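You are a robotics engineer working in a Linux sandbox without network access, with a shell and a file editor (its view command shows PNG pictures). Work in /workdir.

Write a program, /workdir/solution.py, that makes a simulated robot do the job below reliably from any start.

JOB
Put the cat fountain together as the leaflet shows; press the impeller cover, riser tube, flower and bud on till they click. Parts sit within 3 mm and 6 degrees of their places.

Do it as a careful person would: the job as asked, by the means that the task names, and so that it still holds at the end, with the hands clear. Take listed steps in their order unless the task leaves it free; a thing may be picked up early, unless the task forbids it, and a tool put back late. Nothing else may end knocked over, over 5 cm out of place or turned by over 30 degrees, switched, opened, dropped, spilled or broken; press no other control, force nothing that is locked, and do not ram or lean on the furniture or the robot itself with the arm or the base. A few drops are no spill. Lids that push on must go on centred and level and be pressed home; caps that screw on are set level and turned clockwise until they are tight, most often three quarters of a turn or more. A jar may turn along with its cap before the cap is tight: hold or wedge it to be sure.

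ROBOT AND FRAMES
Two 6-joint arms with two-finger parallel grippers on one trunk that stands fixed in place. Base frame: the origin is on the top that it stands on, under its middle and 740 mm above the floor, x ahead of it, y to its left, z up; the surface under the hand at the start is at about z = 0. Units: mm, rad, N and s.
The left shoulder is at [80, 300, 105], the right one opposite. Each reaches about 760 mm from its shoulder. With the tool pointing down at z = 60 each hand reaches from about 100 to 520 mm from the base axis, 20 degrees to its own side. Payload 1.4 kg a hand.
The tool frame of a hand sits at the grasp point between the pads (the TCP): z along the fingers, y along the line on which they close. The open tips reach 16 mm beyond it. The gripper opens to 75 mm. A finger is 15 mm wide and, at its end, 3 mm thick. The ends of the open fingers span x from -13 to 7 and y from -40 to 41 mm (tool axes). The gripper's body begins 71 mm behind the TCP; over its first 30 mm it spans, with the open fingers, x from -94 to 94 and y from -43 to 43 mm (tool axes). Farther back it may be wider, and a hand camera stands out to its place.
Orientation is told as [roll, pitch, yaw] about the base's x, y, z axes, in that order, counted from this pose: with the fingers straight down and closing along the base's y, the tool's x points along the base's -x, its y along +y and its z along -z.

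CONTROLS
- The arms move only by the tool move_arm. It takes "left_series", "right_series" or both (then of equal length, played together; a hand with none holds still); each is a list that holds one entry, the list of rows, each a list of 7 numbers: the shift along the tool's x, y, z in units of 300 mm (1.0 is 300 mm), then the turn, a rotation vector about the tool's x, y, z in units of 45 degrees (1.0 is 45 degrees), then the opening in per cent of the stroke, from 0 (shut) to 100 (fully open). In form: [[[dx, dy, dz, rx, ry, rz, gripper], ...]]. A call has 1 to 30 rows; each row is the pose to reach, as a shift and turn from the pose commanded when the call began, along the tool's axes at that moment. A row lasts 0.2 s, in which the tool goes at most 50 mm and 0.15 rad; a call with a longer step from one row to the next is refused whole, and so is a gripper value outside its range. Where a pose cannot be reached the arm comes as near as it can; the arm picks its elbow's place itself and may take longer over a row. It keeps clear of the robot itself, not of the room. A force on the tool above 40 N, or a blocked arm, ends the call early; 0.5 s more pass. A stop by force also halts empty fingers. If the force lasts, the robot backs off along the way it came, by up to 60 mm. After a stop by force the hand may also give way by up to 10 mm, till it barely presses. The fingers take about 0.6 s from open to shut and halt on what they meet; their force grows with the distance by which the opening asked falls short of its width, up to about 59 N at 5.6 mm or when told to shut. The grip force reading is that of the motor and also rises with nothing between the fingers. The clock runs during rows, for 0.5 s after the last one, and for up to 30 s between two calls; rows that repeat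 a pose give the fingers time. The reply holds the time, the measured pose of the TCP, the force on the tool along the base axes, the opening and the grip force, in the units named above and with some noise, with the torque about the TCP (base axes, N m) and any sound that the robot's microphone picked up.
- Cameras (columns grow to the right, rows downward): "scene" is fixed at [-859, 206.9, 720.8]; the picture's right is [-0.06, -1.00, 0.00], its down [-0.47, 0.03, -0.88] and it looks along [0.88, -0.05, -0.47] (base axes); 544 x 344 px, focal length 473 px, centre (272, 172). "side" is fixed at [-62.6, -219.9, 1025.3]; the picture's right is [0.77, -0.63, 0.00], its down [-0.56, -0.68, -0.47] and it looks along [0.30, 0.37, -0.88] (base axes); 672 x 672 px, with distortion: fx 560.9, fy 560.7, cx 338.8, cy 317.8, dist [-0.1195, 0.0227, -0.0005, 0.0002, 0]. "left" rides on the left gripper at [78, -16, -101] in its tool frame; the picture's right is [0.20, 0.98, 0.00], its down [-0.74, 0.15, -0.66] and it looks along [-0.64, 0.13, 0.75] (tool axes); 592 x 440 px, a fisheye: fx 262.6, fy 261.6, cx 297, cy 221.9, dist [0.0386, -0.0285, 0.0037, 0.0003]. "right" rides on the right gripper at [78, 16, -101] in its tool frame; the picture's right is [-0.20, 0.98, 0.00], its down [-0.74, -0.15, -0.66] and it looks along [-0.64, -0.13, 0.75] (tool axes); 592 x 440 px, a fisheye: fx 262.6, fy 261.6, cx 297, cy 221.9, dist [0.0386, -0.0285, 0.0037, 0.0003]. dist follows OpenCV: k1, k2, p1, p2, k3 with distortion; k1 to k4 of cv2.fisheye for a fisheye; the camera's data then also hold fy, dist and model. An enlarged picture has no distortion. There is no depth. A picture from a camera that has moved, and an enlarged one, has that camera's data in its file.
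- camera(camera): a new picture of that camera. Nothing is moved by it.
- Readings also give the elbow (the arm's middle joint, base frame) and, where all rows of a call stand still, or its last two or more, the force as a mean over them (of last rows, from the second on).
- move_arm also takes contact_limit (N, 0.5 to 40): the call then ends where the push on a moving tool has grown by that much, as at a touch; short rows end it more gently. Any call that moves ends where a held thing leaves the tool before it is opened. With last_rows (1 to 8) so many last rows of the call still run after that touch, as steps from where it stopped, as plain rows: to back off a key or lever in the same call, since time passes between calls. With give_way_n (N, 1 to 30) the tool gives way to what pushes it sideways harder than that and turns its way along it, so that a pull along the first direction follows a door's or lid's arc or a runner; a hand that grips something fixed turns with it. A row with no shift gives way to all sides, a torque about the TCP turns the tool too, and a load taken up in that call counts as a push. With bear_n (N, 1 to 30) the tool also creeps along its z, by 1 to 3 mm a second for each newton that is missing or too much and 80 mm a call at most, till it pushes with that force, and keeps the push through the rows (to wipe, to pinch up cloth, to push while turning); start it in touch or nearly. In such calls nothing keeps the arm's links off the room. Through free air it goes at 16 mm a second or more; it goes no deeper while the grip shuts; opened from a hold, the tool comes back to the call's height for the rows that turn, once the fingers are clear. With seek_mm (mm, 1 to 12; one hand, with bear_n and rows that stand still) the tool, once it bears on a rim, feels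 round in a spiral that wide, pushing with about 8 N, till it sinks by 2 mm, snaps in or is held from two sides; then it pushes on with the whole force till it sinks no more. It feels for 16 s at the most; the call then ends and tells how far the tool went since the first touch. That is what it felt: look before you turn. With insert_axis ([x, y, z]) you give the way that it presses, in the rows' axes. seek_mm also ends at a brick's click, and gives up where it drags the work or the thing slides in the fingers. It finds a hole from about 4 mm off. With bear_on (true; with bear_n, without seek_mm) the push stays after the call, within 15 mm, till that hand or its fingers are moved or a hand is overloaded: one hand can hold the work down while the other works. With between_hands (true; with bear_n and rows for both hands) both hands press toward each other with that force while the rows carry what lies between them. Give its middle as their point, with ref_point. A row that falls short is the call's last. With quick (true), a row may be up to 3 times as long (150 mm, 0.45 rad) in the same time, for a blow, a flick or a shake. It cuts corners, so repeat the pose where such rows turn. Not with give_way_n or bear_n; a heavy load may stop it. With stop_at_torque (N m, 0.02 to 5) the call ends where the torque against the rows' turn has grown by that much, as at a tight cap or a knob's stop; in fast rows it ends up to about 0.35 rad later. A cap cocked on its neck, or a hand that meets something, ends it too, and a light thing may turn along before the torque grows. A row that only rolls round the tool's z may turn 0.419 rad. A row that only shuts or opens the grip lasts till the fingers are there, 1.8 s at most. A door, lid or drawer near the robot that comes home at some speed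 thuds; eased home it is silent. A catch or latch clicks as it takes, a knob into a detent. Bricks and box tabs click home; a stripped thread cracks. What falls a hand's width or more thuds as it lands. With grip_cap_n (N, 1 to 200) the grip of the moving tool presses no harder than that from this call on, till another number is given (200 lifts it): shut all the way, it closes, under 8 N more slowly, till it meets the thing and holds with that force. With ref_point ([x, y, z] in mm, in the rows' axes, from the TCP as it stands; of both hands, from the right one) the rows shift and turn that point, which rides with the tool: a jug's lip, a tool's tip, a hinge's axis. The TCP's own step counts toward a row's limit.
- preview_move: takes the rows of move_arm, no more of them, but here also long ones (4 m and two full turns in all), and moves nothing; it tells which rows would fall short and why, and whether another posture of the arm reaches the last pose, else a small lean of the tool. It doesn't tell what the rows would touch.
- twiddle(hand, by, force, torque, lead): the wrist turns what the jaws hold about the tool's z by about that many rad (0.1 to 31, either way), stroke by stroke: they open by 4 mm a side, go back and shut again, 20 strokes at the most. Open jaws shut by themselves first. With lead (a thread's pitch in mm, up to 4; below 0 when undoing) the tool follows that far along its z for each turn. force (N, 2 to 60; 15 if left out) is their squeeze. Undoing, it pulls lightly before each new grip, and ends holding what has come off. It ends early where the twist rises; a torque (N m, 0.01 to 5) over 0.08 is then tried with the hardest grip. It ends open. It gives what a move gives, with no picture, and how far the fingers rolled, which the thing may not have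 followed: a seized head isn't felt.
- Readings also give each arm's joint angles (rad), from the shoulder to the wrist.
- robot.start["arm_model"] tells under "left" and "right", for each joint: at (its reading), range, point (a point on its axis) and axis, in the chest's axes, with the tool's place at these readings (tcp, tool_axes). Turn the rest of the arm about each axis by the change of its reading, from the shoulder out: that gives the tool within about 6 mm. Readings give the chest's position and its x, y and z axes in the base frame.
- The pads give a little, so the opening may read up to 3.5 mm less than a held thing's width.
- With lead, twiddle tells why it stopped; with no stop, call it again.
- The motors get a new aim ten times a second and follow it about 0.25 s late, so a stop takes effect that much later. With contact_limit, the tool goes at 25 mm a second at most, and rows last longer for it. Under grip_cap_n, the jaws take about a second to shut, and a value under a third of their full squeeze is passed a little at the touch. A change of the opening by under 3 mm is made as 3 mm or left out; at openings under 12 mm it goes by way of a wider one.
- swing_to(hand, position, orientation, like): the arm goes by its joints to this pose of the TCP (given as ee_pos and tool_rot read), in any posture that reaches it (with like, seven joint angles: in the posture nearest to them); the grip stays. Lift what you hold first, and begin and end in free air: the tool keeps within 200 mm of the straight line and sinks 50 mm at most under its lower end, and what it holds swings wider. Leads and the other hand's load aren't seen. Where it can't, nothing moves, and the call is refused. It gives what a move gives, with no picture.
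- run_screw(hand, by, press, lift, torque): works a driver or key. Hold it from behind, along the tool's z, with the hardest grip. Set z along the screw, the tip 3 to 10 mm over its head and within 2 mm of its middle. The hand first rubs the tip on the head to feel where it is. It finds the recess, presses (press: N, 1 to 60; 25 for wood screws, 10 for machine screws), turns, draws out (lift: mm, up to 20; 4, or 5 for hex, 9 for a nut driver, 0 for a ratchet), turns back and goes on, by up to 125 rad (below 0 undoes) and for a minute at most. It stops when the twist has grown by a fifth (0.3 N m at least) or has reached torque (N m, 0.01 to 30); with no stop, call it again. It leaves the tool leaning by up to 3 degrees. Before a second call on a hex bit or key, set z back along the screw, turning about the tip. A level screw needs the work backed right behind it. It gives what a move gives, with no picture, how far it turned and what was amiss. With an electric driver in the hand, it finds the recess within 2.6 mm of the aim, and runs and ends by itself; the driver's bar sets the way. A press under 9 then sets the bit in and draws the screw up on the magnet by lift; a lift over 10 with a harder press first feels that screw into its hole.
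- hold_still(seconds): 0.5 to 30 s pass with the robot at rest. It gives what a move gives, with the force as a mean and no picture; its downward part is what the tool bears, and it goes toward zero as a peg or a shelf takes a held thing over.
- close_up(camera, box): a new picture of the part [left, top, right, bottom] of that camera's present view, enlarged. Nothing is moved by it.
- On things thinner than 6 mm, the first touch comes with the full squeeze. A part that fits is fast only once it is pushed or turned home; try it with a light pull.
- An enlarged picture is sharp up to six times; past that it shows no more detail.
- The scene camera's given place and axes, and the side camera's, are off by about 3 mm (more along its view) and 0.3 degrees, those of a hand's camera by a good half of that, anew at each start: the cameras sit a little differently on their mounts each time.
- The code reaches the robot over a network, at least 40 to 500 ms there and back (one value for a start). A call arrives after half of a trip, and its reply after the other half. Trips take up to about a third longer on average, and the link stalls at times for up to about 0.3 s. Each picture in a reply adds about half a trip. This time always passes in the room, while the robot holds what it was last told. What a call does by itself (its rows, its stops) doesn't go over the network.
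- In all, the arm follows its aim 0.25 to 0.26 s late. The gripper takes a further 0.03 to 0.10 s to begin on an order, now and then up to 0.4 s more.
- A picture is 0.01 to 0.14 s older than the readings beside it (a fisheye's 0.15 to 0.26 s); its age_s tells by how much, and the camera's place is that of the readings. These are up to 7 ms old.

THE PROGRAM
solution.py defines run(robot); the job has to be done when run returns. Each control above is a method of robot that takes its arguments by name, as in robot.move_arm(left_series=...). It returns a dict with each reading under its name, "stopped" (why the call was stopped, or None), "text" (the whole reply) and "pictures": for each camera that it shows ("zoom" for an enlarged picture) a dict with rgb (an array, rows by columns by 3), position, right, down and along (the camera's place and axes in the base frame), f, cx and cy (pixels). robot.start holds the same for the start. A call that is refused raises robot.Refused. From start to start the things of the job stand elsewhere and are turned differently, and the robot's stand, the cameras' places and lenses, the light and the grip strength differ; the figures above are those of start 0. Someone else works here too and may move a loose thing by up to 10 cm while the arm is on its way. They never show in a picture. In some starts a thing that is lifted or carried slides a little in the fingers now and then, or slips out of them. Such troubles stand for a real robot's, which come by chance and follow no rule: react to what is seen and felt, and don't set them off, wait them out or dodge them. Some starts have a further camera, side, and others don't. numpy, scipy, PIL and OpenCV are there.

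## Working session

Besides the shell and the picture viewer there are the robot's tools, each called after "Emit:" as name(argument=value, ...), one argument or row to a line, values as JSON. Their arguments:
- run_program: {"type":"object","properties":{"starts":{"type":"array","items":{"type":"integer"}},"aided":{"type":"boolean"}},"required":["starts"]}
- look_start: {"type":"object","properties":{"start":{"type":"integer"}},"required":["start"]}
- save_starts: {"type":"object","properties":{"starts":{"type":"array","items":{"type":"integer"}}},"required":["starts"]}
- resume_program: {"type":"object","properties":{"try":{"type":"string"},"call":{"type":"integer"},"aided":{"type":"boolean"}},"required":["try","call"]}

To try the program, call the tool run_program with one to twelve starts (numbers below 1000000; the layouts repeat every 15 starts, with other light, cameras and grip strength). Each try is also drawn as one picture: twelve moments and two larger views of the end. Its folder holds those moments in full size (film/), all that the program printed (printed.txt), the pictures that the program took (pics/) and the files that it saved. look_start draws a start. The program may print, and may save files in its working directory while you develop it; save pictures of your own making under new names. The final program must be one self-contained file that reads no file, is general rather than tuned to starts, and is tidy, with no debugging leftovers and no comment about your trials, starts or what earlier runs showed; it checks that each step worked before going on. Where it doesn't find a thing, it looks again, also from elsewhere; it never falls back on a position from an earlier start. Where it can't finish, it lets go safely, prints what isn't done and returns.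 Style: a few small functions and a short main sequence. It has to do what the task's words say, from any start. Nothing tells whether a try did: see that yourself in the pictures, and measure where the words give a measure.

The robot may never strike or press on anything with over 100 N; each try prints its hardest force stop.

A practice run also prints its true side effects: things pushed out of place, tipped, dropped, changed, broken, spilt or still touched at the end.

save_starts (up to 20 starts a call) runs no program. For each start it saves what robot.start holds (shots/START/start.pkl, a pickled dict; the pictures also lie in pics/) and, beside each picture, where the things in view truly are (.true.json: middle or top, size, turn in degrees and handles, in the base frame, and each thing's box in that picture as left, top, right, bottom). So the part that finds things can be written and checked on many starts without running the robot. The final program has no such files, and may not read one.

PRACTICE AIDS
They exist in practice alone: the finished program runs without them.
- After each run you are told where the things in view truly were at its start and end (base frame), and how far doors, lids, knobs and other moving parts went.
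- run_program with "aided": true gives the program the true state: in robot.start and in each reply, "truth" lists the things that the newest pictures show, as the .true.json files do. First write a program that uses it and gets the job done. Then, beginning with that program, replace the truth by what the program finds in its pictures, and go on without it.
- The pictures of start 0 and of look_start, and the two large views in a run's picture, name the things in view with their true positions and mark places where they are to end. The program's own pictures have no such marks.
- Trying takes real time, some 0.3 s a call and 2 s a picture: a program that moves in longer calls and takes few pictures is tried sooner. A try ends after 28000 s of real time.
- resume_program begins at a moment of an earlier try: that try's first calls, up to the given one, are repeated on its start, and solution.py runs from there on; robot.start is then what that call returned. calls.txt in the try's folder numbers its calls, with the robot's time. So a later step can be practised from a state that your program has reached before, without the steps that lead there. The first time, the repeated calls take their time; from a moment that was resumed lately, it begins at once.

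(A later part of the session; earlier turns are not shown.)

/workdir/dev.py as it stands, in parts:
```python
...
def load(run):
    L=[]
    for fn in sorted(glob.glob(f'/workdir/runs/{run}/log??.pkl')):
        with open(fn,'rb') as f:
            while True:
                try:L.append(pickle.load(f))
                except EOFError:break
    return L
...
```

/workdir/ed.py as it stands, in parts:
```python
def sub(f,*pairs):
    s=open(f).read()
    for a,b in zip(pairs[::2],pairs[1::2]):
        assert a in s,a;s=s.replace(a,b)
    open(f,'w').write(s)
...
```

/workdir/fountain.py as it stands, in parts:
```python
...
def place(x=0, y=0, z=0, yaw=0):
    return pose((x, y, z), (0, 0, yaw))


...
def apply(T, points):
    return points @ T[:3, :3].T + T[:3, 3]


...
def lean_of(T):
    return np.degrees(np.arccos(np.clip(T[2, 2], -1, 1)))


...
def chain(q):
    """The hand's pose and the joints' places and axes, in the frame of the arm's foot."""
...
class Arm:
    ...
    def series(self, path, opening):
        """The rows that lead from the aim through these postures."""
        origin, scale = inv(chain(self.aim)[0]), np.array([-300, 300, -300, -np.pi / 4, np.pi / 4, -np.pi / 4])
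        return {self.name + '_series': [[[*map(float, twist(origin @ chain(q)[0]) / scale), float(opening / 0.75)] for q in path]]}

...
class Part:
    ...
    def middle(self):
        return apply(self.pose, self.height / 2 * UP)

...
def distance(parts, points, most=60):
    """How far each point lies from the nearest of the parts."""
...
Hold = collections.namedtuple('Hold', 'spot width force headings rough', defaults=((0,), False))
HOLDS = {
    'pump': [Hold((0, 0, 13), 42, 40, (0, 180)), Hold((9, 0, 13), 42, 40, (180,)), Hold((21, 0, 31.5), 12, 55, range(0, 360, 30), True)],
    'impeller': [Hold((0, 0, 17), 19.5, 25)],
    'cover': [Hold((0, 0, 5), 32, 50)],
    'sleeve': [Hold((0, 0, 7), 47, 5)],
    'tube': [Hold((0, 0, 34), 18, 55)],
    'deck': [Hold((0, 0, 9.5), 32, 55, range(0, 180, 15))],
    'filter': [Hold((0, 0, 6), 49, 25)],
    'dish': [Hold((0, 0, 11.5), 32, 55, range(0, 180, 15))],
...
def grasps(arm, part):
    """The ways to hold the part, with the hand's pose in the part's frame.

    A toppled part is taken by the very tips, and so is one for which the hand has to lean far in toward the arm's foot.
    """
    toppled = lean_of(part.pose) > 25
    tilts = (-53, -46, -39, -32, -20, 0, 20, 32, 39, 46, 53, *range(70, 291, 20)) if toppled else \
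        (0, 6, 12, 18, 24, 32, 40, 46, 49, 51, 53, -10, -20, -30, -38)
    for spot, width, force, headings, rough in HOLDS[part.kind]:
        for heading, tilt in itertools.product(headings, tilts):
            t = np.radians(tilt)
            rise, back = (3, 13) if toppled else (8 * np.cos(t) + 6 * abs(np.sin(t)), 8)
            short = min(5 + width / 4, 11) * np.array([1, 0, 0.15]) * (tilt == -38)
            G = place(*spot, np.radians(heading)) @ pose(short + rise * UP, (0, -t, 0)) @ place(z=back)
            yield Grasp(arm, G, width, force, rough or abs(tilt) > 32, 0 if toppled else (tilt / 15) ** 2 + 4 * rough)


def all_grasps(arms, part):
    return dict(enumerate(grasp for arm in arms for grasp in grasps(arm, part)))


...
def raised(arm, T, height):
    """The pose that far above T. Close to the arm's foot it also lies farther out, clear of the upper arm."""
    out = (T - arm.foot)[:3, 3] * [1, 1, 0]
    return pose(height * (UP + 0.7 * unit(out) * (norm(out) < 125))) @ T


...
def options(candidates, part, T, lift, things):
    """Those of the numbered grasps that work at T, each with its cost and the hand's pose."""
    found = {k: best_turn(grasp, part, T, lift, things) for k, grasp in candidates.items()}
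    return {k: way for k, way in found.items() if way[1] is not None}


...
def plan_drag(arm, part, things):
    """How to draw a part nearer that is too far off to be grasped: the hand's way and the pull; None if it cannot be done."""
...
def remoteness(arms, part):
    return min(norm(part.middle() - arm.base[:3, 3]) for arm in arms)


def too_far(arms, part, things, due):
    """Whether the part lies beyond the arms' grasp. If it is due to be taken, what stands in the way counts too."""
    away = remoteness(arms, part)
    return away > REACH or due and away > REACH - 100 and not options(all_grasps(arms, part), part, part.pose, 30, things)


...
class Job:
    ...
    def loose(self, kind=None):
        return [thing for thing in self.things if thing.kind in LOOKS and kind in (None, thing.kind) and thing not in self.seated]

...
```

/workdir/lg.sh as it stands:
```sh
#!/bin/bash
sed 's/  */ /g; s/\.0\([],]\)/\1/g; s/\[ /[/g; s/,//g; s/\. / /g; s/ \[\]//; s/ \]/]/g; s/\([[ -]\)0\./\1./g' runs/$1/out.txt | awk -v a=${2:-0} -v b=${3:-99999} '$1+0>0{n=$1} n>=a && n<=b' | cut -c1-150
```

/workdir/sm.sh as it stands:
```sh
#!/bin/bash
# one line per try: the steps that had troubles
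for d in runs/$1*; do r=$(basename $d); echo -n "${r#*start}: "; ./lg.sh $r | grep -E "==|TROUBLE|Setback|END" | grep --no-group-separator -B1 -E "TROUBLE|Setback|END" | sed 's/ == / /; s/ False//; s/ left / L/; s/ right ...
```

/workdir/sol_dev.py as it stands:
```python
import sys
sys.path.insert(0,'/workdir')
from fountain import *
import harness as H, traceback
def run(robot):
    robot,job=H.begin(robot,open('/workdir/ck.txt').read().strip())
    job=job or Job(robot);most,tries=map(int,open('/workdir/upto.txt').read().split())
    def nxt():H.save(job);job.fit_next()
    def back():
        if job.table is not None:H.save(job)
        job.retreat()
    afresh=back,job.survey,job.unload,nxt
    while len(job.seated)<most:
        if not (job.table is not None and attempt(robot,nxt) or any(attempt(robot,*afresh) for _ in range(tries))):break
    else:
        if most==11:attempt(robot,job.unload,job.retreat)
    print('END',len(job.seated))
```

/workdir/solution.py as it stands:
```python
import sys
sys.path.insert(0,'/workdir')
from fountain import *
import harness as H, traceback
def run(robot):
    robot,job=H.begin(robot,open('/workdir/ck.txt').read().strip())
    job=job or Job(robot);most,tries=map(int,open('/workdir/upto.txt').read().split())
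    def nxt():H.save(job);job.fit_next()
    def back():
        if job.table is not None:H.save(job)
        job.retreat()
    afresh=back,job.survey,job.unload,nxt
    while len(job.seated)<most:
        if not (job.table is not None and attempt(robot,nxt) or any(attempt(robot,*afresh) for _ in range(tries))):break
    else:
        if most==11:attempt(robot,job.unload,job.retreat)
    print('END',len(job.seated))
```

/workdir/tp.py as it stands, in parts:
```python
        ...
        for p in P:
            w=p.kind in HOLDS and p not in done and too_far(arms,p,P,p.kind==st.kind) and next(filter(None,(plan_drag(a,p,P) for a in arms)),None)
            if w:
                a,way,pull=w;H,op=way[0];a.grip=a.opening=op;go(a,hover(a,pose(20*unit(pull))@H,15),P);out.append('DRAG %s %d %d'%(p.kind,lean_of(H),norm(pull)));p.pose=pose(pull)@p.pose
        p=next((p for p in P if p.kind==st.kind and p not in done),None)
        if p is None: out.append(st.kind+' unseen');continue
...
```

```bash
cd /workdir && cat > e1.py <<'EOF'
from ed import *
sub('src/e_plan.py',"'filter': [Hold((0, 0, 6), 49, 25)],","'filter': [Hold((0, 0, 6), 49, 25), Hold((-3, 0, 9), 49, 25, rough=True)],",
'46, 49, 51, 53,','46, 49, 51, 52, 53,')
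sub('tp.py','''            w=p.kind in HOLDS and p not in done and too_far(arms,p,P,p.kind==st.kind) and next(filter(None,(plan_drag(a,p,P) for a in arms)),None)
            if w:
                a,way,pull=w;''','''            w=p.kind in HOLDS and p not in done and too_far(arms,p,P,p.kind==st.kind) and next(((a,*w) for a in arms if (w:=plan_drag(a,p,P))),None)
            if w:
                a,way,pull=w;''','p=next((p for p in P if p.kind==st.kind and p not in done),None)','p=min((p for p in P if p.kind==st.kind and p not in done),key=lambda p:remoteness(arms,p),default=None)')
EOF
PYTHONPATH=. python e1.py && ./build.sh && cat > nb2.py <<'EOF'
import dev,re,harness as H,pickle,nb3
from fountain import *
H.S['r']=None
for c in '041_start88/ck498','038_start73/ck488':
    job,_,_,st=H.U(open(f'runs/{c}.pkl','rb')).load()
    p=max(job.loose('filter'),key=lambda t:t.middle()[0])
    job.things=[t for t in job.things if t.kind!='filter' or t is p];E=all_grasps(job.arms,p)
    for d in 0,3,6,9:print(c,d,[(E[k].arm.name[0],round(lean_of(E[k].pose)),round(E[k].cost),round(w[0])) for k,w in options(E,p,place(d)@p.pose,30,job.things).items()])
EOF
OMP_NUM_THREADS=1 python nb2.py; for r in 89 99 84 100; do echo == $r; ./lg.sh 041_start$r | grep -n -E "==|Setback" | tr '\n' ';' | cut -c1-900; echo; done
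```

```text
041_start88/ck498 0 [('r', 51, 12, 30), ('r', 51, 16, 17), ('r', 52, 16, 15)]
041_start88/ck498 3 [('r', 51, 16, 37), ('r', 52, 16, 17)]
041_start88/ck498 6 [('r', 52, 16, 24)]
041_start88/ck498 9 []
038_start73/ck488 0 [('r', 51, 16, 22), ('r', 52, 16, 16)]
038_start73/ck488 3 [('r', 52, 16, 20)]
038_start73/ck488 6 []
038_start73/ck488 9 []
== 89
15:48 == drag flower left 56.0 [-82.6 -21.2 -0];24:80 == pump left 32.0 [264 324.];29:Setback: the pump slipped out of the fingers;31:144 == pump left 32.0 [312 372.];34:Setback: the pump is not where it was;37:201 == pump left 40.0 [312 372.];48:222 == pump left .0 False;67:322 == impeller right 24.0 [408 60.];77:343 == impeller left .0 False;98:383 == cover left .0 False;123:467 == sleeve left 49.0 [336 372.];133:488 == sleeve left .0 False;150:526 == tube left 12.0 False;172:562 == deck left 12.0 False;198:624 == filter right 24.0 [408 60.];208:648 == filter left 6.0 False;226:702 == filter left 12.0 False;244:734 == dish left 12.0 False;249:Setback: the dish slipped out of the fingers;252:791 == dish left 12.0 False;276:830 == flower left 40.0 [408 420.];286:858 == flower left 12.0 False;314:933 == bud left 12.0 False;

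== 99
15:48 == drag flower left 56.0 [-65.4 1.5 -0];24:98 == pump left .0 False;42:133 == impeller right 12.0 False;62:165 == cover left .0 False;88:209 == sleeve left 32.0 [480 228.];98:229 == sleeve left 6.0 False;115:275 == tube right 10.0 False;135:316 == deck left 12.0 False;161:403 == filter right 18.0 False;179:527 == filter right 6.0 [120 132.];189:604 == filter left 6.0 False;208:644 == dish left 12.0 False;227:Setback: the left hand is held up by something;233:712 == dish left 12.0 False;256:753 == flower left 40.0 [432 228.];266:776 == flower left 18.0 False;287:Setback: no hand reaches the bud;288:Setback: no hand reaches the bud;289:Setback: no hand reaches the bud;290:Setback: no hand reaches the bud;

== 84
15:48 == drag flower left 56.0 [-64.1 1.4 -0];24:98 == pump left .0 False;42:130 == impeller right 12.0 False;61:163 == cover left .0 False;89:211 == sleeve left 32.0 [480 228.];99:231 == sleeve left 6.0 False;116:276 == tube right 10.0 False;137:311 == deck left 12.0 False;165:409 == filter right 18.0 False;183:542 == filter right 6.0 [120 132.];193:619 == filter left 6.0 False;213:660 == dish left 12.0 False;257:736 == flower left 40.0 [432 228.];267:767 == flower left 18.0 False;287:Setback: no hand reaches the bud;288:Setback: no hand reaches the bud;289:Setback: no hand reaches the bud;290:Setback: no hand reaches the bud;

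== 100
15:48 == drag flower left 56.0 [-139.8 -29.1 -0];22:Setback: stopped in row 14 (left hand): the held thing left the tool; the commanded pose is now the measured one;25:112 == drag flower left 56.0 [-121.4 -25.4 -0];34:164 == pump left 32.0 [312 300.];44:196 == pump left .0 False;63:241 == impeller left 24.0 [312 276.];73:267 == impeller left .0 False;93:308 == cover left 10.0 False;119:401 == sleeve left 46.0 [312 348.];129:439 == sleeve left .0 False;146:478 == tube left 12.0 False;168:516 == deck left 12.0 False;202:581 == filter left .0 False;220:626 == filter left 12.0 False;240:660 == dish left 12.0 False;268:715 == flower left 40.0 [336 300.];278:752 == flower left 12.0 False;298:814 == bud left 10.0 False;
```

```bash
cd /workdir && ./lg.sh 041_start99 | sed -n '208,232p'; echo; ./lg.sh 041_start84 | sed -n '213,256p' | cut -c1-110
```

```text
644 == dish left 12.0 False
648 fit dish .74 moved [3.2 -1 .7 0 .1 -.4] err [2.5 1.1 1] true [154 -46 13] 0
650 fit dish .76 moved [-.7 -.5 .1 .2 .4 -0] err [2.5 .3 1.1] true [154 -46 13] 0
652 at [.9 -0 .1]
653 gripped 30.2
659 fit dish .78 moved [1 -1.3 .6 .4 0 0] err [.3 2.8 2.3] true [394 164 164] 1
659 fit dish .66 moved [0 -1.7 -.6 -.5 .9 -.6] err [1 2.5 1.1] true [394 164 164] 1
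659 held [-.4 1.7 .7 -.4 .1 .1]
660 fit basin .69 moved [-1.1 -.2 -2.3 -.4 .2 0] err [.3 1 17.6] true [333 74 48] 0
661 fit tube .89 moved [.4 .8 -0 0 -.1 -0] err [.4 1.1 -.3] true [333 74 85] 0
665 fit dish .8 moved [.1 .1 .1 0 -0 -0] err [-.3 3.2 2.5] true [333 73 140] 0
665 fit dish .8 moved [.1 .1 .1 0 -0 -0] err [-.3 3.2 2.5] true [333 73 140] 0
665 held [-.1 -.1 .1 -0 0 -0]
671 dip [0 .] 0 [.2 -.2 -.8] .3 [-1.7 1.8 -.2]
672 dip [0 .] 5 [.6 -.6 -1.2] .3 [-4 3 -.6]
673 dip [0 .] 9 [-.1 -.6 -6.9] 1.23 [-2 2.1 -2]
675 fit dish .78 moved [1.6 .2 -.2 1 -5.5 -7] err [.2 2.6 1.7] true [334 73 129] 3
675 fit dish .78 moved [1.6 .2 -.2 1 -5.5 -7.1] err [.2 2.6 1.7] true [334 73 129] 3
675 held [.8 -.1 -.5 -1.1 5.5 -7]
Setback: the left hand is held up by something
706 fit dish .74 moved [.4 .5 -5.9 .5 .3 -.1] err [-1.1 1.3 3] true [430 297 33] 6
706 fit dish .75 moved [.4 .5 -5.9 .5 .3 -.1] err [-1.1 1.3 2.9] true [430 297 33] 6
706 held [-2.4 0 -5.4 -.6 -.1 0]
708 sink [-.4 .5 2.6] [.8 .5 4.6] 
709 sink [-.4 .2 2.6] [1.8 .2 6.9] 

660 == dish left 12.0 False
664 fit dish .68 moved [2.9 -1.5 1.6 .3 .3 -.2] err [3 .9 2.2] true [154 -46 13] 0
666 fit dish .67 moved [-1.1 .1 .1 .3 .3 0] err [2.2 .1 2.3] true [154 -46 13] 0
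668 at [-.2 -.2 .7]
669 gripped 30.3
675 fit dish .71 moved [.2 -1.2 .2 -.1 .1 -.1] err [-.1 1.7 1.7] true [394 166 164] 0
675 fit dish .69 moved [.4 -1.1 .4 -.8 -.2 -.2] err [-.3 1.6 2] true [394 166 164] 0
675 held [.1 1.1 .2 .1 -.1 -.1]
676 fit basin .68 moved [-1.5 -1.4 .3 0 -.2 -0] err [-1.4 1.7 20.2] true [333 74 48] 0
677 fit tube .82 moved [.7 -.5 -1.6 .2 0 -0] err [-.5 -.3 .5] true [333 74 85] 0
681 fit dish .71 moved [.3 -.1 -.1 0 -.1 -.1] err [.7 2.6 2.4] true [331 72 140] 1
681 fit dish .71 moved [.3 -.1 -.1 0 -.1 -.1] err [.7 2.6 2.4] true [331 72 140] 1
681 held [-.3 .2 -.1 -0 .1 -.1]
685 dip [0 .] 0 [-.2 .5 1.6] .17 [-3.8 3.8 -.7]
686 dip [0 .] 5 [-.4 1 1.5] .05 [-2.1 1.8 .1]
687 dip [0 .] 9 [.3 .4 -1.2] .48 [-2.9 2.1 -1.5]
688 sink [.1 .5 -1.4] [5.5 -4 4.8] 
689 fit dish .7 moved [.6 -0 -.1 0 -.7 -7.1] err [.5 2.2 1.6] true [332 72 136] 0
689 fit dish .72 moved [.6 -0 -.1 .1 -.6 -7.1] err [.5 2.2 1.6] true [332 72 136] 0
689 held [-.4 .3 -0 -1.3 .6 -6.9]
695 dip [0 .] 0 [.7 -.2 1.3] .3 [-7.3 5.6 -3.4]
696 dip [0 .] 5 [.8 -.2 1.4] .29 [-3.8 4.3 -.9]
697 dip [0 .] 9 [.9 .3 1.4] .38 [-5.3 4.1 -.7]
698 fit dish .71 moved [-.2 .1 -0 .1 .1 -.1] err [.4 2.6 2.4] true [333 71 138] 1
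698 fit dish .72 moved [-.2 .1 -0 0 .1 -.1] err [.4 2.6 2.4] true [333 71 138] 1
698 held [.1 -.2 -0 -.1 -.1 -.1]
706 dip [.1 -1.2] 0 [.2 1.3 -1.5] .72 [-4.6 3.8 -2.3]
707 sink [-.8 -.2 -2.4] [5.8 -4.9 5.8] 
708 dip [.1 -1.2] 5 [.4 1.2 -5.2] .49 [-.3 .4 .2]
710 fit dish .72 moved [.2 -.1 .1 0 0 -0] err [.2 2.4 2.2] true [332 72 110] 1
710 fit dish .72 moved [.2 -.1 .1 0 -0 -0] err [.2 2.4 2.2] true [332 72 110] 1
710 held [-.1 .1 .1 -0 -0 -0]
717 dip [0 .] 0 [0 .6 2] .41 [-4.8 4.7 -1.3]
718 dip [0 .] 5 [.7 -.2 1.7] .37 [-3.9 3.9 -.8]
719 dip [0 .] 9 [-.1 -1.1 1.4] .09 [-2.6 2.3 1.5]
720 fit dish .72 moved [-0 .2 -0 .3 -.1 0] err [-.6 .5 1.4] true [333 72 109] 0
720 fit dish .72 moved [-0 .2 -0 .3 -.1 0] err [-.6 .5 1.4] true [333 72 109] 0
720 held [.1 -.1 -0 -.2 .2 .1]
729 dip [0 .] 0 [-1.2 .5 1.8] .25 [-4.9 3.4 -1]
730 dip [0 .] 5 [-.5 .7 -2.7] .9 [-1.4 1.1 -1.6]
731 sink [.1 .5 -4.8] [7.7 -5 3.7] 
732 sink [.3 .6 .4] [3.8 -2.3 10.1] 
735 fit dish .72 moved [.7 .1 1.9 .3 .1 -0] err [-.1 1.1 1.9] true [332 73 103] 0
736 off [.7 .1 1.9 .5 .1 -0]
```

```bash
cd /workdir
cp sol_dev.py solution.py; cat upto.txt
```

```text
11 3
```

Emit:
run_program(
  starts=[101,102,103,105,108,110,111,113,114,118,128,129],
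  aided=true,
)

```text
start 101: the program ran to its end; ended at 949 s after 595 calls; force stops 0; side effects: none; picture: runs/042_start101/film.png
truly, at the start (base frame, mm): fountain basin middle [272.0, 82.0, 48.0], turned 179.0 degrees; fountain pump middle [428.0, 240.0, 22.0], turned -107.0 degrees; pump impeller middle [487.0, -265.0, 14.0], turned -75.0 degrees; sponge sleeve middle [192.0, 523.0, 12.0], turned 99.0 degrees; filter deck middle [244.0, 308.0, 11.0], turned 28.0 degrees; carbon filter middle [487.0, 57.0, 8.0], turned 153.0 degrees; carbon filter middle [523.0, -128.0, 8.0], turned -50.0 degrees; drinking dish middle [259.0, -157.0, 13.0], turned -108.0 degrees; impeller cover middle [460.0, 367.0, 11.0], turned 124.0 degrees; riser tube middle [423.0, -133.0, 53.0], turned -91.0 degrees; flower spout middle [459.0, 490.0, 15.0], turned -113.0 degrees; flower bud middle [472.0, -334.0, 9.0], turned -21.0 degrees; drying stand middle [424.0, -101.0, 12.0], turned -91.0 degrees; leaflet middle [631.0, 330.0, 133.0], turned -97.0 degrees
truly, at the end (base frame, mm): fountain basin middle [272.0, 82.0, 48.0], turned 179.0 degrees; fountain pump middle [294.0, 82.0, 30.0], turned 180.0 degrees; pump impeller middle [309.0, 82.0, 41.0], turned 12.0 degrees; sponge sleeve middle [309.0, 82.0, 50.0], turned 53.0 degrees; filter deck middle [273.0, 82.0, 77.0], turned -1.0 degrees; carbon filter middle [325.0, 81.0, 78.0], turned -147.0 degrees; carbon filter middle [218.0, 82.0, 78.0], turned -66.0 degrees; drinking dish middle [273.0, 82.0, 103.0], turned -1.0 degrees; impeller cover middle [309.0, 82.0, 49.0], turned 107.0 degrees; riser tube middle [273.0, 82.0, 85.0], turned -60.0 degrees; flower spout middle [273.0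, 82.0, 135.0], turned 172.0 degrees; flower bud middle [273.0, 82.0, 151.0], turned 38.0 degrees; drying stand middle [424.0, -101.0, 12.0], turned -91.0 degrees; leaflet middle [631.0, 330.0, 133.0], turned -97.0 degrees

start 102: the program ran to its end; ended at 1715 s after 1137 calls; force stops 0; side effects: none; picture: runs/042_start102/film.png
truly, at the start (base frame, mm): fountain basin middle [245.0, 77.0, 48.0], turned -82.0 degrees; fountain pump middle [402.0, 139.0, 22.0], turned -170.0 degrees; pump impeller middle [410.0, -300.0, 14.0], turned -119.0 degrees; sponge sleeve middle [500.0, 409.0, 12.0], turned -25.0 degrees; filter deck middle [228.0, 346.0, 11.0], turned -82.0 degrees; carbon filter middle [422.0, -440.0, 8.0], turned 4.0 degrees; carbon filter middle [505.0, -228.0, 8.0], turned 75.0 degrees; drinking dish middle [245.0, -156.0, 13.0], turned -101.0 degrees; impeller cover middle [458.0, 522.0, 11.0], turned 170.0 degrees; riser tube middle [384.0, -177.0, 53.0], turned -109.0 degrees; flower spout middle [432.0, 318.0, 15.0], turned -74.0 degrees; flower bud middle [138.0, -364.0, 9.0], turned -7.0 degrees; drying stand middle [395.0, -147.0, 12.0], turned -109.0 degrees; leaflet middle [600.0, 40.0, 133.0], turned -99.0 degrees
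truly, at the end (base frame, mm): fountain basin middle [245.0, 77.0, 48.0], turned -82.0 degrees; fountain pump middle [243.0, 97.0, 30.0], turned -82.0 degrees; pump impeller middle [242.0, 112.0, 41.0], turned -110.0 degrees; sponge sleeve middle [241.0, 112.0, 50.0], turned -90.0 degrees; filter deck middle [246.0, 76.0, 77.0], turned -82.0 degrees; carbon filter middle [253.0, 24.0, 78.0], turned -17.0 degrees; carbon filter middle [238.0, 129.0, 78.0], turned 82.0 degrees; drinking dish middle [246.0, 76.0, 103.0], turned -82.0 degrees; impeller cover middle [241.0, 112.0, 49.0], turned -14.0 degrees; riser tube middle [246.0, 76.0, 85.0], turned -52.0 degrees; flower spout middle [246.0, 76.0, 135.0], turned -124.0 degrees; flower bud middle [246.0, 76.0, 151.0], turned 146.0 degrees; drying stand middle [396.0, -148.0, 12.0], turned -108.0 degrees

start 103: the program ran to its end; ended at 1033 s after 820 calls; force stops 0; side effects: none; picture: runs/042_start103/film.png
truly, at the start (base frame, mm): fountain basin middle [218.0, 212.0, 48.0], turned 179.0 degrees; fountain pump middle [375.0, 491.0, 22.0], turned 77.0 degrees; pump impeller middle [389.0, 328.0, 14.0], turned 160.0 degrees; sponge sleeve middle [391.0, 609.0, 12.0], turned 39.0 degrees; filter deck middle [189.0, 493.0, 11.0], turned 129.0 degrees; carbon filter middle [648.0, 14.0, 8.0], turned -148.0 degrees; carbon filter middle [600.0, -70.0, 8.0], turned -162.0 degrees; drinking dish middle [182.0, -1.0, 13.0], turned -85.0 degrees; impeller cover middle [419.0, 681.0, 11.0], turned -148.0 degrees; riser tube middle [369.0, 48.0, 53.0], turned -98.0 degrees; flower spout middle [287.0, 698.0, 15.0], turned 23.0 degrees; flower bud middle [425.0, -92.0, 9.0], turned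 -74.0 degrees; leaflet middle [608.0, 352.0, 133.0], turned -85.0 degrees; drying stand middle [374.0, 80.0, 12.0], turned -98.0 degrees
truly, at the end (base frame, mm): fountain basin middle [218.0, 212.0, 48.0], turned 179.0 degrees; fountain pump middle [238.0, 213.0, 30.0], turned 178.0 degrees; pump impeller middle [253.0, 213.0, 41.0], turned 74.0 degrees; sponge sleeve middle [253.0, 212.0, 50.0], turned -14.0 degrees; filter deck middle [217.0, 214.0, 77.0], turned -1.0 degrees; carbon filter middle [270.0, 213.0, 78.0], turned -87.0 degrees; carbon filter middle [163.0, 215.0, 78.0], turned -133.0 degrees; drinking dish middle [218.0, 213.0, 103.0], turned -2.0 degrees; impeller cover middle [253.0, 212.0, 49.0], turned -179.0 degrees; riser tube middle [217.0, 213.0, 85.0], turned -84.0 degrees; flower spout middle [217.0, 213.0, 135.0], turned -69.0 degrees; flower bud middle [217.0, 213.0, 151.0], turned 0.0 degrees; leaflet middle [608.0, 352.0, 133.0], turned -85.0 degrees; drying stand middle [374.0, 80.0, 12.0], turned -98.0 degrees

start 105: the program ran to its end; ended at 1608 s after 1189 calls; force stops 0; side effects: none; picture: runs/042_start105/film.png
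truly, at the start (base frame, mm): fountain basin middle [325.0, 162.0, 48.0], turned 81.0 degrees; fountain pump middle [599.0, 182.0, 22.0], turned -67.0 degrees; pump impeller middle [403.0, 12.0, 14.0], turned 173.0 degrees; sponge sleeve middle [678.0, 407.0, 12.0], turned -2.0 degrees; filter deck middle [503.0, 331.0, 11.0], turned -130.0 degrees; carbon filter middle [205.0, -207.0, 8.0], turned 1.0 degrees; carbon filter middle [-3.0, -149.0, 8.0], turned 156.0 degrees; drinking dish middle [141.0, -64.0, 13.0], turned -135.0 degrees; impeller cover middle [496.0, 84.0, 11.0], turned -98.0 degrees; riser tube middle [273.0, -149.0, 53.0], turned -123.0 degrees; flower spout middle [763.0, 460.0, 15.0], turned -174.0 degrees; flower bud middle [217.0, -287.0, 9.0], turned -126.0 degrees; drying stand middle [290.0, -122.0, 12.0], turned -123.0 degrees; leaflet middle [652.0, -2.0, 133.0], turned -143.0 degrees
truly, at the end (base frame, mm): fountain basin middle [325.0, 162.0, 48.0], turned 81.0 degrees; fountain pump middle [321.0, 142.0, 30.0], turned 81.0 degrees; pump impeller middle [318.0, 127.0, 41.0], turned -84.0 degrees; sponge sleeve middle [318.0, 127.0, 50.0], turned -104.0 degrees; filter deck middle [325.0, 163.0, 77.0], turned 82.0 degrees; carbon filter middle [316.0, 110.0, 78.0], turned -7.0 degrees; carbon filter middle [331.0, 217.0, 78.0], turned 28.0 degrees; drinking dish middle [325.0, 162.0, 103.0], turned -100.0 degrees; impeller cover middle [318.0, 127.0, 49.0], turned 134.0 degrees; riser tube middle [324.0, 163.0, 85.0], turned -90.0 degrees; flower spout middle [324.0, 163.0, 135.0], turned 147.0 degrees; flower bud middle [324.0, 163.0, 151.0], turned 13.0 degrees; drying stand middle [291.0, -123.0, 12.0], turned -122.0 degrees

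start 108: the program ran to its end; ended at 871 s after 628 calls; force stops 0; side effects: none; picture: runs/042_start108/film.png
truly, at the start (base frame, mm): fountain basin middle [231.0, 143.0, 48.0], turned -1.0 degrees; fountain pump middle [429.0, 106.0, 22.0], turned 95.0 degrees; pump impeller middle [422.0, 211.0, 14.0], turned 131.0 degrees; sponge sleeve middle [343.0, 558.0, 12.0], turned -5.0 degrees; filter deck middle [300.0, 386.0, 11.0], turned -86.0 degrees; carbon filter middle [527.0, -46.0, 8.0], turned -74.0 degrees; carbon filter middle [509.0, -184.0, 8.0], turned -79.0 degrees; drinking dish middle [256.0, -113.0, 13.0], turned -100.0 degrees; impeller cover middle [176.0, 279.0, 11.0], turned 29.0 degrees; riser tube middle [411.0, -107.0, 53.0], turned -96.0 degrees; flower spout middle [173.0, 593.0, 15.0], turned 30.0 degrees; flower bud middle [498.0, -328.0, 9.0], turned -49.0 degrees; leaflet middle [609.0, 269.0, 133.0], turned -92.0 degrees; drying stand middle [414.0, -75.0, 12.0], turned -96.0 degrees
truly, at the end (base frame, mm): fountain basin middle [231.0, 143.0, 48.0], turned -1.0 degrees; fountain pump middle [210.0, 144.0, 30.0], turned -2.0 degrees; pump impeller middle [195.0, 144.0, 41.0], turned -167.0 degrees; sponge sleeve middle [195.0, 145.0, 50.0], turned -79.0 degrees; filter deck middle [231.0, 143.0, 77.0], turned -180.0 degrees; carbon filter middle [176.0, 142.0, 78.0], turned -79.0 degrees; drinking dish middle [231.0, 143.0, 103.0], turned -1.0 degrees; impeller cover middle [195.0, 144.0, 49.0], turned -17.0 degrees; riser tube middle [231.0, 143.0, 85.0], turned -99.0 degrees; flower spout middle [231.0, 143.0, 135.0], turned -85.0 degrees; flower bud middle [231.0, 143.0, 151.0], turned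 22.0 degrees; leaflet middle [609.0, 269.0, 133.0], turned -92.0 degrees; drying stand middle [415.0, -74.0, 12.0], turned -96.0 degrees

start 110: the program ran to its end; ended at 1023 s after 866 calls; force stops 0; side effects: none; picture: runs/042_start110/film.png
truly, at the start (base frame, mm): fountain basin middle [214.0, 209.0, 48.0], turned -98.0 degrees; fountain pump middle [460.0, 369.0, 22.0], turned 25.0 degrees; pump impeller middle [382.0, 245.0, 14.0], turned 31.0 degrees; sponge sleeve middle [403.0, 685.0, 12.0], turned 78.0 degrees; filter deck middle [308.0, 443.0, 11.0], turned -97.0 degrees; carbon filter middle [408.0, -161.0, 8.0], turned -43.0 degrees; carbon filter middle [360.0, -275.0, 8.0], turned -1.0 degrees; drinking dish middle [164.0, -12.0, 13.0], turned -10.0 degrees; impeller cover middle [413.0, 297.0, 11.0], turned -152.0 degrees; riser tube middle [416.0, 3.0, 53.0], turned -75.0 degrees; flower spout middle [298.0, 592.0, 15.0], turned -20.0 degrees; flower bud middle [334.0, -159.0, 9.0], turned 126.0 degrees; leaflet middle [628.0, 274.0, 133.0], turned -93.0 degrees; drying stand middle [408.0, 34.0, 12.0], turned -75.0 degrees
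truly, at the end (base frame, mm): fountain basin middle [214.0, 209.0, 48.0], turned -98.0 degrees; fountain pump middle [216.0, 229.0, 30.0], turned -99.0 degrees; pump impeller middle [219.0, 244.0, 41.0], turned -45.0 degrees; sponge sleeve middle [218.0, 244.0, 50.0], turned 172.0 degrees; filter deck middle [213.0, 208.0, 77.0], turned -98.0 degrees; carbon filter middle [219.0, 263.0, 78.0], turned -7.0 degrees; carbon filter middle [205.0, 154.0, 78.0], turned 65.0 degrees; drinking dish middle [213.0, 209.0, 103.0], turned 82.0 degrees; impeller cover middle [219.0, 244.0, 49.0], turned 96.0 degrees; riser tube middle [213.0, 209.0, 85.0], turned -68.0 degrees; flower spout middle [213.0, 209.0, 135.0], turned -120.0 degrees; flower bud middle [213.0, 209.0, 151.0], turned 166.0 degrees; leaflet middle [628.0, 274.0, 133.0], turned -93.0 degrees

start 111: the program ran to its end; ended at 1076 s after 700 calls; force stops 0; side effects: none; picture: runs/042_start111/film.png
truly, at the start (base frame, mm): fountain basin middle [298.0, 79.0, 48.0], turned -118.0 degrees; fountain pump middle [479.0, 201.0, 22.0], turned 126.0 degrees; pump impeller middle [476.0, 35.0, 14.0], turned -68.0 degrees; sponge sleeve middle [436.0, 378.0, 12.0], turned 93.0 degrees; filter deck middle [280.0, 313.0, 11.0], turned 9.0 degrees; carbon filter middle [278.0, -413.0, 8.0], turned 22.0 degrees; carbon filter middle [517.0, -301.0, 8.0], turned -13.0 degrees; drinking dish middle [319.0, -167.0, 13.0], turned -86.0 degrees; impeller cover middle [464.0, 297.0, 11.0], turned -162.0 degrees; riser tube middle [483.0, -175.0, 53.0], turned -90.0 degrees; flower spout middle [333.0, 524.0, 15.0], turned -92.0 degrees; flower bud middle [246.0, -307.0, 9.0], turned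 97.0 degrees; drying stand middle [483.0, -143.0, 12.0], turned -90.0 degrees; leaflet middle [675.0, 41.0, 133.0], turned -100.0 degrees
truly, at the end (base frame, mm): fountain basin middle [298.0, 79.0, 48.0], turned -118.0 degrees; fountain pump middle [308.0, 98.0, 30.0], turned -118.0 degrees; sponge sleeve middle [315.0, 110.0, 50.0], turned -49.0 degrees; filter deck middle [298.0, 79.0, 77.0], turned -118.0 degrees; carbon filter middle [323.0, 126.0, 78.0], turned 114.0 degrees; carbon filter middle [272.0, 30.0, 78.0], turned 50.0 degrees; drinking dish middle [298.0, 80.0, 103.0], turned -118.0 degrees; impeller cover middle [315.0, 111.0, 49.0], turned 135.0 degrees; riser tube middle [298.0, 79.0, 85.0], turned -51.0 degrees; flower spout middle [298.0, 79.0, 135.0], turned -170.0 degrees; flower bud middle [298.0, 79.0, 151.0], turned -154.0 degrees; drying stand middle [484.0, -142.0, 12.0], turned -89.0 degrees

start 113: the program ran to its end; ended at 1472 s after 1100 calls; force stops 0; side effects: none; picture: runs/042_start113/film.png
truly, at the start (base frame, mm): fountain basin middle [385.0, 182.0, 48.0], turned -139.0 degrees; fountain pump middle [612.0, 215.0, 22.0], turned -29.0 degrees; pump impeller middle [597.0, 145.0, 14.0], turned -48.0 degrees; sponge sleeve middle [757.0, 545.0, 12.0], turned -78.0 degrees; filter deck middle [475.0, 426.0, 11.0], turned -13.0 degrees; carbon filter middle [190.0, -246.0, 8.0], turned 149.0 degrees; carbon filter middle [19.0, -167.0, 8.0], turned -153.0 degrees; drinking dish middle [167.0, 64.0, 13.0], turned -140.0 degrees; impeller cover middle [488.0, 71.0, 11.0], turned 22.0 degrees; riser tube middle [280.0, -81.0, 53.0], turned -132.0 degrees; flower spout middle [617.0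, 502.0, 15.0], turned 131.0 degrees; flower bud middle [538.0, 22.0, 9.0], turned 156.0 degrees; drying stand middle [302.0, -58.0, 12.0], turned -132.0 degrees; leaflet middle [745.0, 29.0, 133.0], turned -136.0 degrees
truly, at the end (base frame, mm): fountain basin middle [385.0, 182.0, 48.0], turned -139.0 degrees; fountain pump middle [400.0, 195.0, 30.0], turned -140.0 degrees; pump impeller middle [412.0, 205.0, 41.0], turned 67.0 degrees; sponge sleeve middle [411.0, 204.0, 50.0], turned 147.0 degrees; filter deck middle [384.0, 183.0, 77.0], turned 41.0 degrees; carbon filter middle [343.0, 148.0, 78.0], turned 25.0 degrees; carbon filter middle [424.0, 217.0, 78.0], turned 38.0 degrees; drinking dish middle [384.0, 182.0, 103.0], turned -139.0 degrees; impeller cover middle [412.0, 205.0, 49.0], turned 42.0 degrees; riser tube middle [384.0, 182.0, 85.0], turned -101.0 degrees; flower spout middle [384.0, 182.0, 135.0], turned 92.0 degrees; flower bud middle [384.0, 182.0, 151.0], turned 151.0 degrees; drying stand middle [303.0, -57.0, 12.0], turned -132.0 degrees

start 114: the program ran to its end; ended at 1316 s after 1452 calls; force stops 0; side effects: none; picture: runs/042_start114/film.png
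truly, at the start (base frame, mm): fountain basin middle [333.0, 74.0, 48.0], turned -39.0 degrees; fountain pump middle [233.0, 213.0, 22.0], turned 61.0 degrees; pump impeller middle [399.0, -83.0, 14.0], turned 61.0 degrees; sponge sleeve middle [597.0, 260.0, 12.0], turned -38.0 degrees; filter deck middle [352.0, 360.0, 11.0], turned -6.0 degrees; carbon filter middle [195.0, -276.0, 8.0], turned 64.0 degrees; carbon filter middle [14.0, -165.0, 8.0], turned -19.0 degrees; drinking dish middle [154.0, -46.0, 13.0], turned -130.0 degrees; impeller cover middle [460.0, 118.0, 11.0], turned -38.0 degrees; riser tube middle [251.0, -143.0, 53.0], turned -127.0 degrees; flower spout middle [729.0, 285.0, 15.0], turned -34.0 degrees; flower bud middle [133.0, -343.0, 9.0], turned -118.0 degrees; drying stand middle [270.0, -117.0, 12.0], turned -127.0 degrees; leaflet middle [572.0, -107.0, 133.0], turned -133.0 degrees
truly, at the end (base frame, mm): fountain basin middle [333.0, 74.0, 48.0], turned -39.0 degrees; fountain pump middle [316.0, 86.0, 30.0], turned -38.0 degrees; pump impeller middle [305.0, 95.0, 41.0], turned 79.0 degrees; sponge sleeve middle [305.0, 95.0, 50.0], turned -101.0 degrees; filter deck middle [333.0, 73.0, 77.0], turned -39.0 degrees; carbon filter middle [375.0, 38.0, 78.0], turned 86.0 degrees; carbon filter middle [290.0, 108.0, 78.0], turned -177.0 degrees; drinking dish middle [333.0, 73.0, 103.0], turned -39.0 degrees; impeller cover middle [305.0, 95.0, 49.0], turned -152.0 degrees; riser tube middle [333.0, 73.0, 85.0], turned 179.0 degrees; flower spout middle [333.0, 73.0, 135.0], turned -78.0 degrees; flower bud middle [119.0, -322.0, 9.0], turned -122.0 degrees; drying stand middle [271.0, -117.0, 12.0], turned -127.0 degrees

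start 118: the program ran to its end; ended at 1277 s after 947 calls; force stops 0; side effects: none; picture: runs/042_start118/film.png
truly, at the start (base frame, mm): fountain basin middle [218.0, 212.0, 48.0], turned 179.0 degrees; fountain pump middle [375.0, 491.0, 22.0], turned 77.0 degrees; pump impeller middle [389.0, 328.0, 14.0], turned 160.0 degrees; sponge sleeve middle [391.0, 609.0, 12.0], turned 39.0 degrees; filter deck middle [189.0, 493.0, 11.0], turned 129.0 degrees; carbon filter middle [648.0, 14.0, 8.0], turned -148.0 degrees; carbon filter middle [600.0, -70.0, 8.0], turned -162.0 degrees; drinking dish middle [182.0, -1.0, 13.0], turned -85.0 degrees; impeller cover middle [419.0, 681.0, 11.0], turned -148.0 degrees; riser tube middle [369.0, 48.0, 53.0], turned -98.0 degrees; flower spout middle [287.0, 698.0, 15.0], turned 23.0 degrees; flower bud middle [425.0, -92.0, 9.0], turned -74.0 degrees; leaflet middle [608.0, 352.0, 133.0], turned -85.0 degrees; drying stand middle [374.0, 80.0, 12.0], turned -98.0 degrees
truly, at the end (base frame, mm): fountain basin middle [218.0, 212.0, 48.0], turned 178.0 degrees; fountain pump middle [240.0, 212.0, 30.0], turned 178.0 degrees; pump impeller middle [254.0, 212.0, 41.0], turned 73.0 degrees; sponge sleeve middle [254.0, 212.0, 50.0], turned -18.0 degrees; filter deck middle [218.0, 214.0, 77.0], turned -2.0 degrees; carbon filter middle [270.0, 212.0, 78.0], turned -89.0 degrees; carbon filter middle [163.0, 216.0, 78.0], turned -134.0 degrees; drinking dish middle [220.0, 212.0, 103.0], turned -2.0 degrees; impeller cover middle [255.0, 212.0, 49.0], turned 179.0 degrees; riser tube middle [219.0, 213.0, 85.0], turned -85.0 degrees; flower spout middle [219.0, 213.0, 135.0], turned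 -70.0 degrees; flower bud middle [219.0, 213.0, 151.0], turned -46.0 degrees; leaflet middle [608.0, 352.0, 133.0], turned -85.0 degrees; drying stand middle [375.0, 79.0, 12.0], turned -97.0 degrees

start 128: the program ran to its end; ended at 1174 s after 1025 calls; force stops 0; side effects: none; picture: runs/042_start128/film.png
truly, at the start (base frame, mm): fountain basin middle [385.0, 182.0, 48.0], turned -139.0 degrees; fountain pump middle [612.0, 215.0, 22.0], turned -29.0 degrees; pump impeller middle [597.0, 145.0, 14.0], turned -48.0 degrees; sponge sleeve middle [757.0, 545.0, 12.0], turned -78.0 degrees; filter deck middle [475.0, 426.0, 11.0], turned -13.0 degrees; carbon filter middle [190.0, -246.0, 8.0], turned 149.0 degrees; carbon filter middle [19.0, -167.0, 8.0], turned -153.0 degrees; drinking dish middle [167.0, 64.0, 13.0], turned -140.0 degrees; impeller cover middle [488.0, 71.0, 11.0], turned 22.0 degrees; riser tube middle [280.0, -81.0, 53.0], turned -132.0 degrees; flower spout middle [617.0, 502.0, 15.0], turned 131.0 degrees; flower bud middle [538.0, 22.0, 9.0], turned 156.0 degrees; drying stand middle [302.0, -58.0, 12.0], turned -132.0 degrees; leaflet middle [745.0, 29.0, 133.0], turned -136.0 degrees
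truly, at the end (base frame, mm): fountain basin middle [385.0, 182.0, 48.0], turned -139.0 degrees; fountain pump middle [401.0, 196.0, 30.0], turned -140.0 degrees; pump impeller middle [412.0, 206.0, 41.0], turned 70.0 degrees; sponge sleeve middle [413.0, 206.0, 50.0], turned -50.0 degrees; filter deck middle [385.0, 183.0, 77.0], turned 41.0 degrees; carbon filter middle [343.0, 147.0, 78.0], turned 11.0 degrees; carbon filter middle [424.0, 218.0, 78.0], turned 37.0 degrees; drinking dish middle [385.0, 182.0, 103.0], turned -139.0 degrees; impeller cover middle [413.0, 206.0, 49.0], turned 44.0 degrees; riser tube middle [385.0, 182.0, 85.0], turned -91.0 degrees; flower spout middle [385.0, 182.0, 135.0], turned 90.0 degrees; flower bud middle [385.0, 182.0, 151.0], turned 148.0 degrees; drying stand middle [303.0, -58.0, 12.0], turned -132.0 degrees

start 129: the program ran to its end; ended at 1417 s after 1179 calls; force stops 0; side effects: none; picture: runs/042_start129/film.png
truly, at the start (base frame, mm): fountain basin middle [333.0, 74.0, 48.0], turned -39.0 degrees; fountain pump middle [233.0, 213.0, 22.0], turned 61.0 degrees; pump impeller middle [399.0, -83.0, 14.0], turned 61.0 degrees; sponge sleeve middle [597.0, 260.0, 12.0], turned -38.0 degrees; filter deck middle [352.0, 360.0, 11.0], turned -6.0 degrees; carbon filter middle [195.0, -276.0, 8.0], turned 64.0 degrees; carbon filter middle [14.0, -165.0, 8.0], turned -19.0 degrees; drinking dish middle [154.0, -46.0, 13.0], turned -130.0 degrees; impeller cover middle [460.0, 118.0, 11.0], turned -38.0 degrees; riser tube middle [251.0, -143.0, 53.0], turned -127.0 degrees; flower spout middle [729.0, 285.0, 15.0], turned -34.0 degrees; flower bud middle [133.0, -343.0, 9.0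], turned -118.0 degrees; drying stand middle [270.0, -117.0, 12.0], turned -127.0 degrees; leaflet middle [572.0, -107.0, 133.0], turned -133.0 degrees
truly, at the end (base frame, mm): fountain basin middle [333.0, 74.0, 48.0], turned -39.0 degrees; fountain pump middle [315.0, 87.0, 30.0], turned -39.0 degrees; pump impeller middle [303.0, 96.0, 41.0], turned 79.0 degrees; sponge sleeve middle [304.0, 96.0, 50.0], turned -108.0 degrees; filter deck middle [331.0, 74.0, 77.0], turned -38.0 degrees; carbon filter middle [288.0, 108.0, 78.0], turned -177.0 degrees; drinking dish middle [332.0, 74.0, 103.0], turned -38.0 degrees; riser tube middle [332.0, 74.0, 85.0], turned 179.0 degrees; flower spout middle [332.0, 74.0, 135.0], turned -77.0 degrees; flower bud middle [115.0, -323.0, 9.0], turned -126.0 degrees; drying stand middle [271.0, -117.0, 12.0], turned -126.0 degrees
```

```bash
cd /workdir; ./sm.sh 042; for r in 114 129; do ./lg.sh 042_start$r | sed -n '/== bud/,$p' | cut -c1-120| head -24; done
```

```text
101: 551 bud R24;END 11;
102: 397 filter R6;!! filter does not go into its place;700 dish L18;!! dish slipped out of fingers;799 dish R18;!! dish is not where it was;1096 bud R20;END 11;
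103: 779 bud L12;END 11;
105: 79 pump L40>;!! pump is not where it was;1148 bud L12;END 11;
108: 582 bud R24;END 11;
110: 58 pump L12;!! pump is not where it was;822 bud L24;END 11;
111: 410 filter R6;!! filter is not where it was;660 bud R24;END 11;
113: 1064 bud L32;END 11;
114: 1054 bud R38>;!! fingers did not get hold of bud;1224 bud R38>;!! fingers did not get hold of bud;1394 bud R38>;!! fingers did not get hold of bud;!! no hand reaches bud;END 10;
118: 56 pump L12>;!! pump slipped out of fingers;851 bud L32;!! stopped in row 5 (left hand): arm was blocked (upper arm on something outside); commanded pose is now measured one;910 bud L12;END 11;
128: 985 bud L32;END 11;
129: 1033 bud R38>;!! fingers did not get hold of bud;!! no hand reaches bud;!! no hand reaches bud;!! no hand reaches bud;END 10;
1054 == bud right 38.0 [144 -156.]
1059 fit bud .64 moved [-2.3 3.1 2.7 -0 .1 0] err [-1.9 -.4 2.2] true [133 -343 9] 0
1061 fit bud .89 moved [.8 -.7 3.2 -.1 -.1 0] err [-1.2 -1 5.5] true [133 -343 9] 0
1063 at [.7 -.3 -.2]
1064 gripped .0
Setback: the fingers did not get hold of the bud
1224 == bud right 38.0 [144 -156.]
1228 fit bud .85 moved [-3.4 7.6 1 -0 0 -0] err [-1.5 -1.5 6.5] true [130 -335 9] 0
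1230 fit bud .92 moved [.9 .9 -.9 -0 0 -0] err [-.6 -.6 5.6] true [130 -335 9] 0
1232 at [.2 -.1 -.9]
1233 gripped .0
Setback: the fingers did not get hold of the bud
1394 == bud right 38.0 [144 -156.]
1398 fit bud .84 moved [-6.2 6.7 .9 -0 0 -0] err [-1.8 -.9 6.6] true [125 -328 9] 0
1400 fit bud .91 moved [-.2 .2 -.7 -.1 0 -0] err [-2 -.7 5.9] true [125 -328 9] 0
1402 at [-.6 .5 .8]
1403 gripped .0
Setback: the fingers did not get hold of the bud
Setback: no hand reaches the bud
END 10
1033 == bud right 38.0 [144 -156.]
1038 fit bud .58 moved [-2.1 2.7 2.1 .1 .1 -0] err [-1.5 -.4 2.4] true [133 -343 9] 0
1040 fit bud .89 moved [.6 -.2 3.2 -0 -0 -0] err [-.9 -.6 5.6] true [133 -343 9] 0
1041 at [.4 -.1 -.8]
1042 gripped .0
Setback: the fingers did not get hold of the bud
1088 check bud .21 3
1088 found bud [114.5 -326.4 10 0]
Setback: no hand reaches the bud
Setback: no hand reaches the bud
Setback: no hand reaches the bud
END 10
```

```bash
cd /workdir && grep -h "38.0" runs/04[12]*/out.txt | grep == | awk '{print $3,$4}' | sort | uniq -c; ./lg.sh 042_start118 849 912 | cut -c1-120; cat tj.py; sed -n 1,200p dev.py | grep -n "def \|class "
```

```text
      4 bud right
851 == bud left 32.0 False
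855 fit bud .85 moved [.8 -0 .6 -.1 -.3 0] err [2 0 2.8] true [425 -92 9] 0
857 fit bud .62 moved [1.8 -1.1 -2 0 -.1 0] err [3.8 -1.2 .7] true [425 -92 9] 0
862 at [.6 -.4 1.1]
863 gripped 21.7
Setback: stopped in row 5 (left hand): the arm was blocked (upper arm on something outside); the commanded pose is now t
893 fit bud .8 moved [1 -.8 .7 .8 .6 -.2] err [4.6 -2 .1] true [262 60 39] 0
893 fit bud .78 moved [.7 -.6 1 .5 .1 -.5] err [4.2 -2 .4] true [262 60 39] 0
893 held [1.8 .1 -.2 0 1 -.2]
895 sink [.3 1.3 -.4] [.7 2 4.7] True
896 sink [.7 .3 -.5] [.1 .2 7.8] True
910 == bud left 12.0 False
import sys,dev,numpy as np,fountain as F
def series(run):
    R=dev.Replay(run);st=R.start
    if not st['pictures'].get('left'):
        import pickle;st['pictures']=pickle.load(open('shots/0/start.pkl','rb'))['pictures']
    A={n:F.Arm(R,n) for n in('left','right')}
    for k,(n,kw,r) in enumerate(R.L):
        if k==0 or isinstance(r,str):continue
        tau=None;rows=0
        if n=='swing_to': a=A[kw['hand']];q0=a.q;a.aim=F.angles(F.inv(a.foot)@F.pose(kw['position'],F.Rotation.from_euler('xyz',kw['orientation']).as_rotvec()));a.read(r)
        elif n=='move_arm':
            a=A['left' if 'left_series' in kw else 'right'];q0=a.q;rows=len(kw[a.name+'_series'][0]);v=np.array(kw[a.name+'_series'][0][-1][:6])*[-300,300,-300,-np.pi/4,np.pi/4,-np.pi/4];a.aim=F.angles(F.chain(a.aim)[0]@F.pose(v[:3],v[3:]));a.read(r)
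        elif n in('camera','close_up') and kw['camera'] in A:
            a=A[kw['camera']];q0=a.q;p=list(r['pictures'].values())[0];a.q=F.angles(F.inv(a.foot)@F.camera_pose(p)@F.inv(a.told_mount))
            if not abs(a.q-q0).max()<.1:a.q=q0
        else: continue
        if a.name+'_torque' in r:
            T,P,X=F.chain(a.q);f=np.array(r.get(a.name+'_mean force',r[a.name+'_ft_force']));tau=-(np.cross(X,T[:3,3]-P[:-1])@f/1000+X@r[a.name+'_torque'])
        yield k,n,a,rows,a.q-q0,a.aim-a.q,tau,r
if __name__=='__main__':
    np.set_printoptions(precision=1)
    for k,n,a,rows,dq,e,tau,r in series(sys.argv[1]):
        if int(sys.argv[2])<=k<=int(sys.argv[3]):print(k,n[:5],rows,'dq',dq*1e3,*(('aim-q',(e*1e3).round(),'tau/K',(tau/[80,80,80,10,10,10]*1e3).round()) if tau is not None else ()))
5:def pack(r):
7:def unpack(r):
9:class Logged:
10:    def __init__(s,robot):
12:    def keep(s,name,kw,r):
18:    def __getattr__(s,name):
19:        def call(**kw):
25:def load(run):
33:class End(BaseException):pass
34:class Replay:
35:    class Refused(Exception):pass
36:    def __init__(s,run): s.L=load(run);s.start=unpack(s.L[0][2]);s.n=0
37:    def __getattr__(s,name):
38:        def call(**kw):
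45:def truths(L):
51:def rebuild(run,upto=None):
64:def tpose(t,z=None):
67:def overlay(v,parts,scale=1,only=None,gamma=1):
```

```bash
cd /workdir && ls runs/042_start118/ck8* runs/042_start118/film; cat > nb2.py <<'EOF'
import dev,re,harness as H,pickle,tj
from fountain import *
np.set_printoptions(precision=2,suppress=True,linewidth=200)
H.S['r']=None
job,_,_,st=H.U(open('runs/042_start118/ck851.pkl','rb')).load();A=job.arms[0]
for k,n,a,rows,dq,e,tau,r in tj.series('042_start118'):
    if 851<=k<=868 and n=='move_arm':
        _,P,_=chain(a.q+A.offsets);M=apply(A.base,np.linspace(P[1],P[2],27));M2=apply(A.base,np.linspace(P[2],P[3],27))
        d=distance(job.seated+[job.basin],M,150);print(k,rows,a.q,(e*1e3).round(),d.min().round(),d.argmin(),distance(job.seated+[job.basin],M2,150).min().round(),r['stopped'] and r['text'][:60],r['left_ft_force'])
EOF
OMP_NUM_THREADS=1 python nb2.py
```

```text
runs/042_start118/ck840.pkl
runs/042_start118/ck864.pkl
runs/042_start118/ck899.pkl

runs/042_start118/film:
00_0s.png
01_44s.png
02_85s.png
03_162s.png
04_235s.png
05_332s.png
06_410s.png
07_570s.png
08_782s.png
09_966s.png
10_1136s.png
11_1277s.pngTraceback (most recent call last):
  File "/workdir/nb2.py", line 5, in <module>
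    job,_,_,st=H.U(open('runs/042_start118/ck851.pkl','rb')).load();A=job.arms[0]
                   ~~~~^^^^^^^^^^^^^^^^^^^^^^^^^^^^^^^^^^^^
FileNotFoundError: [Errno 2] No such file or directory: 'runs/042_start118/ck851.pkl'
```

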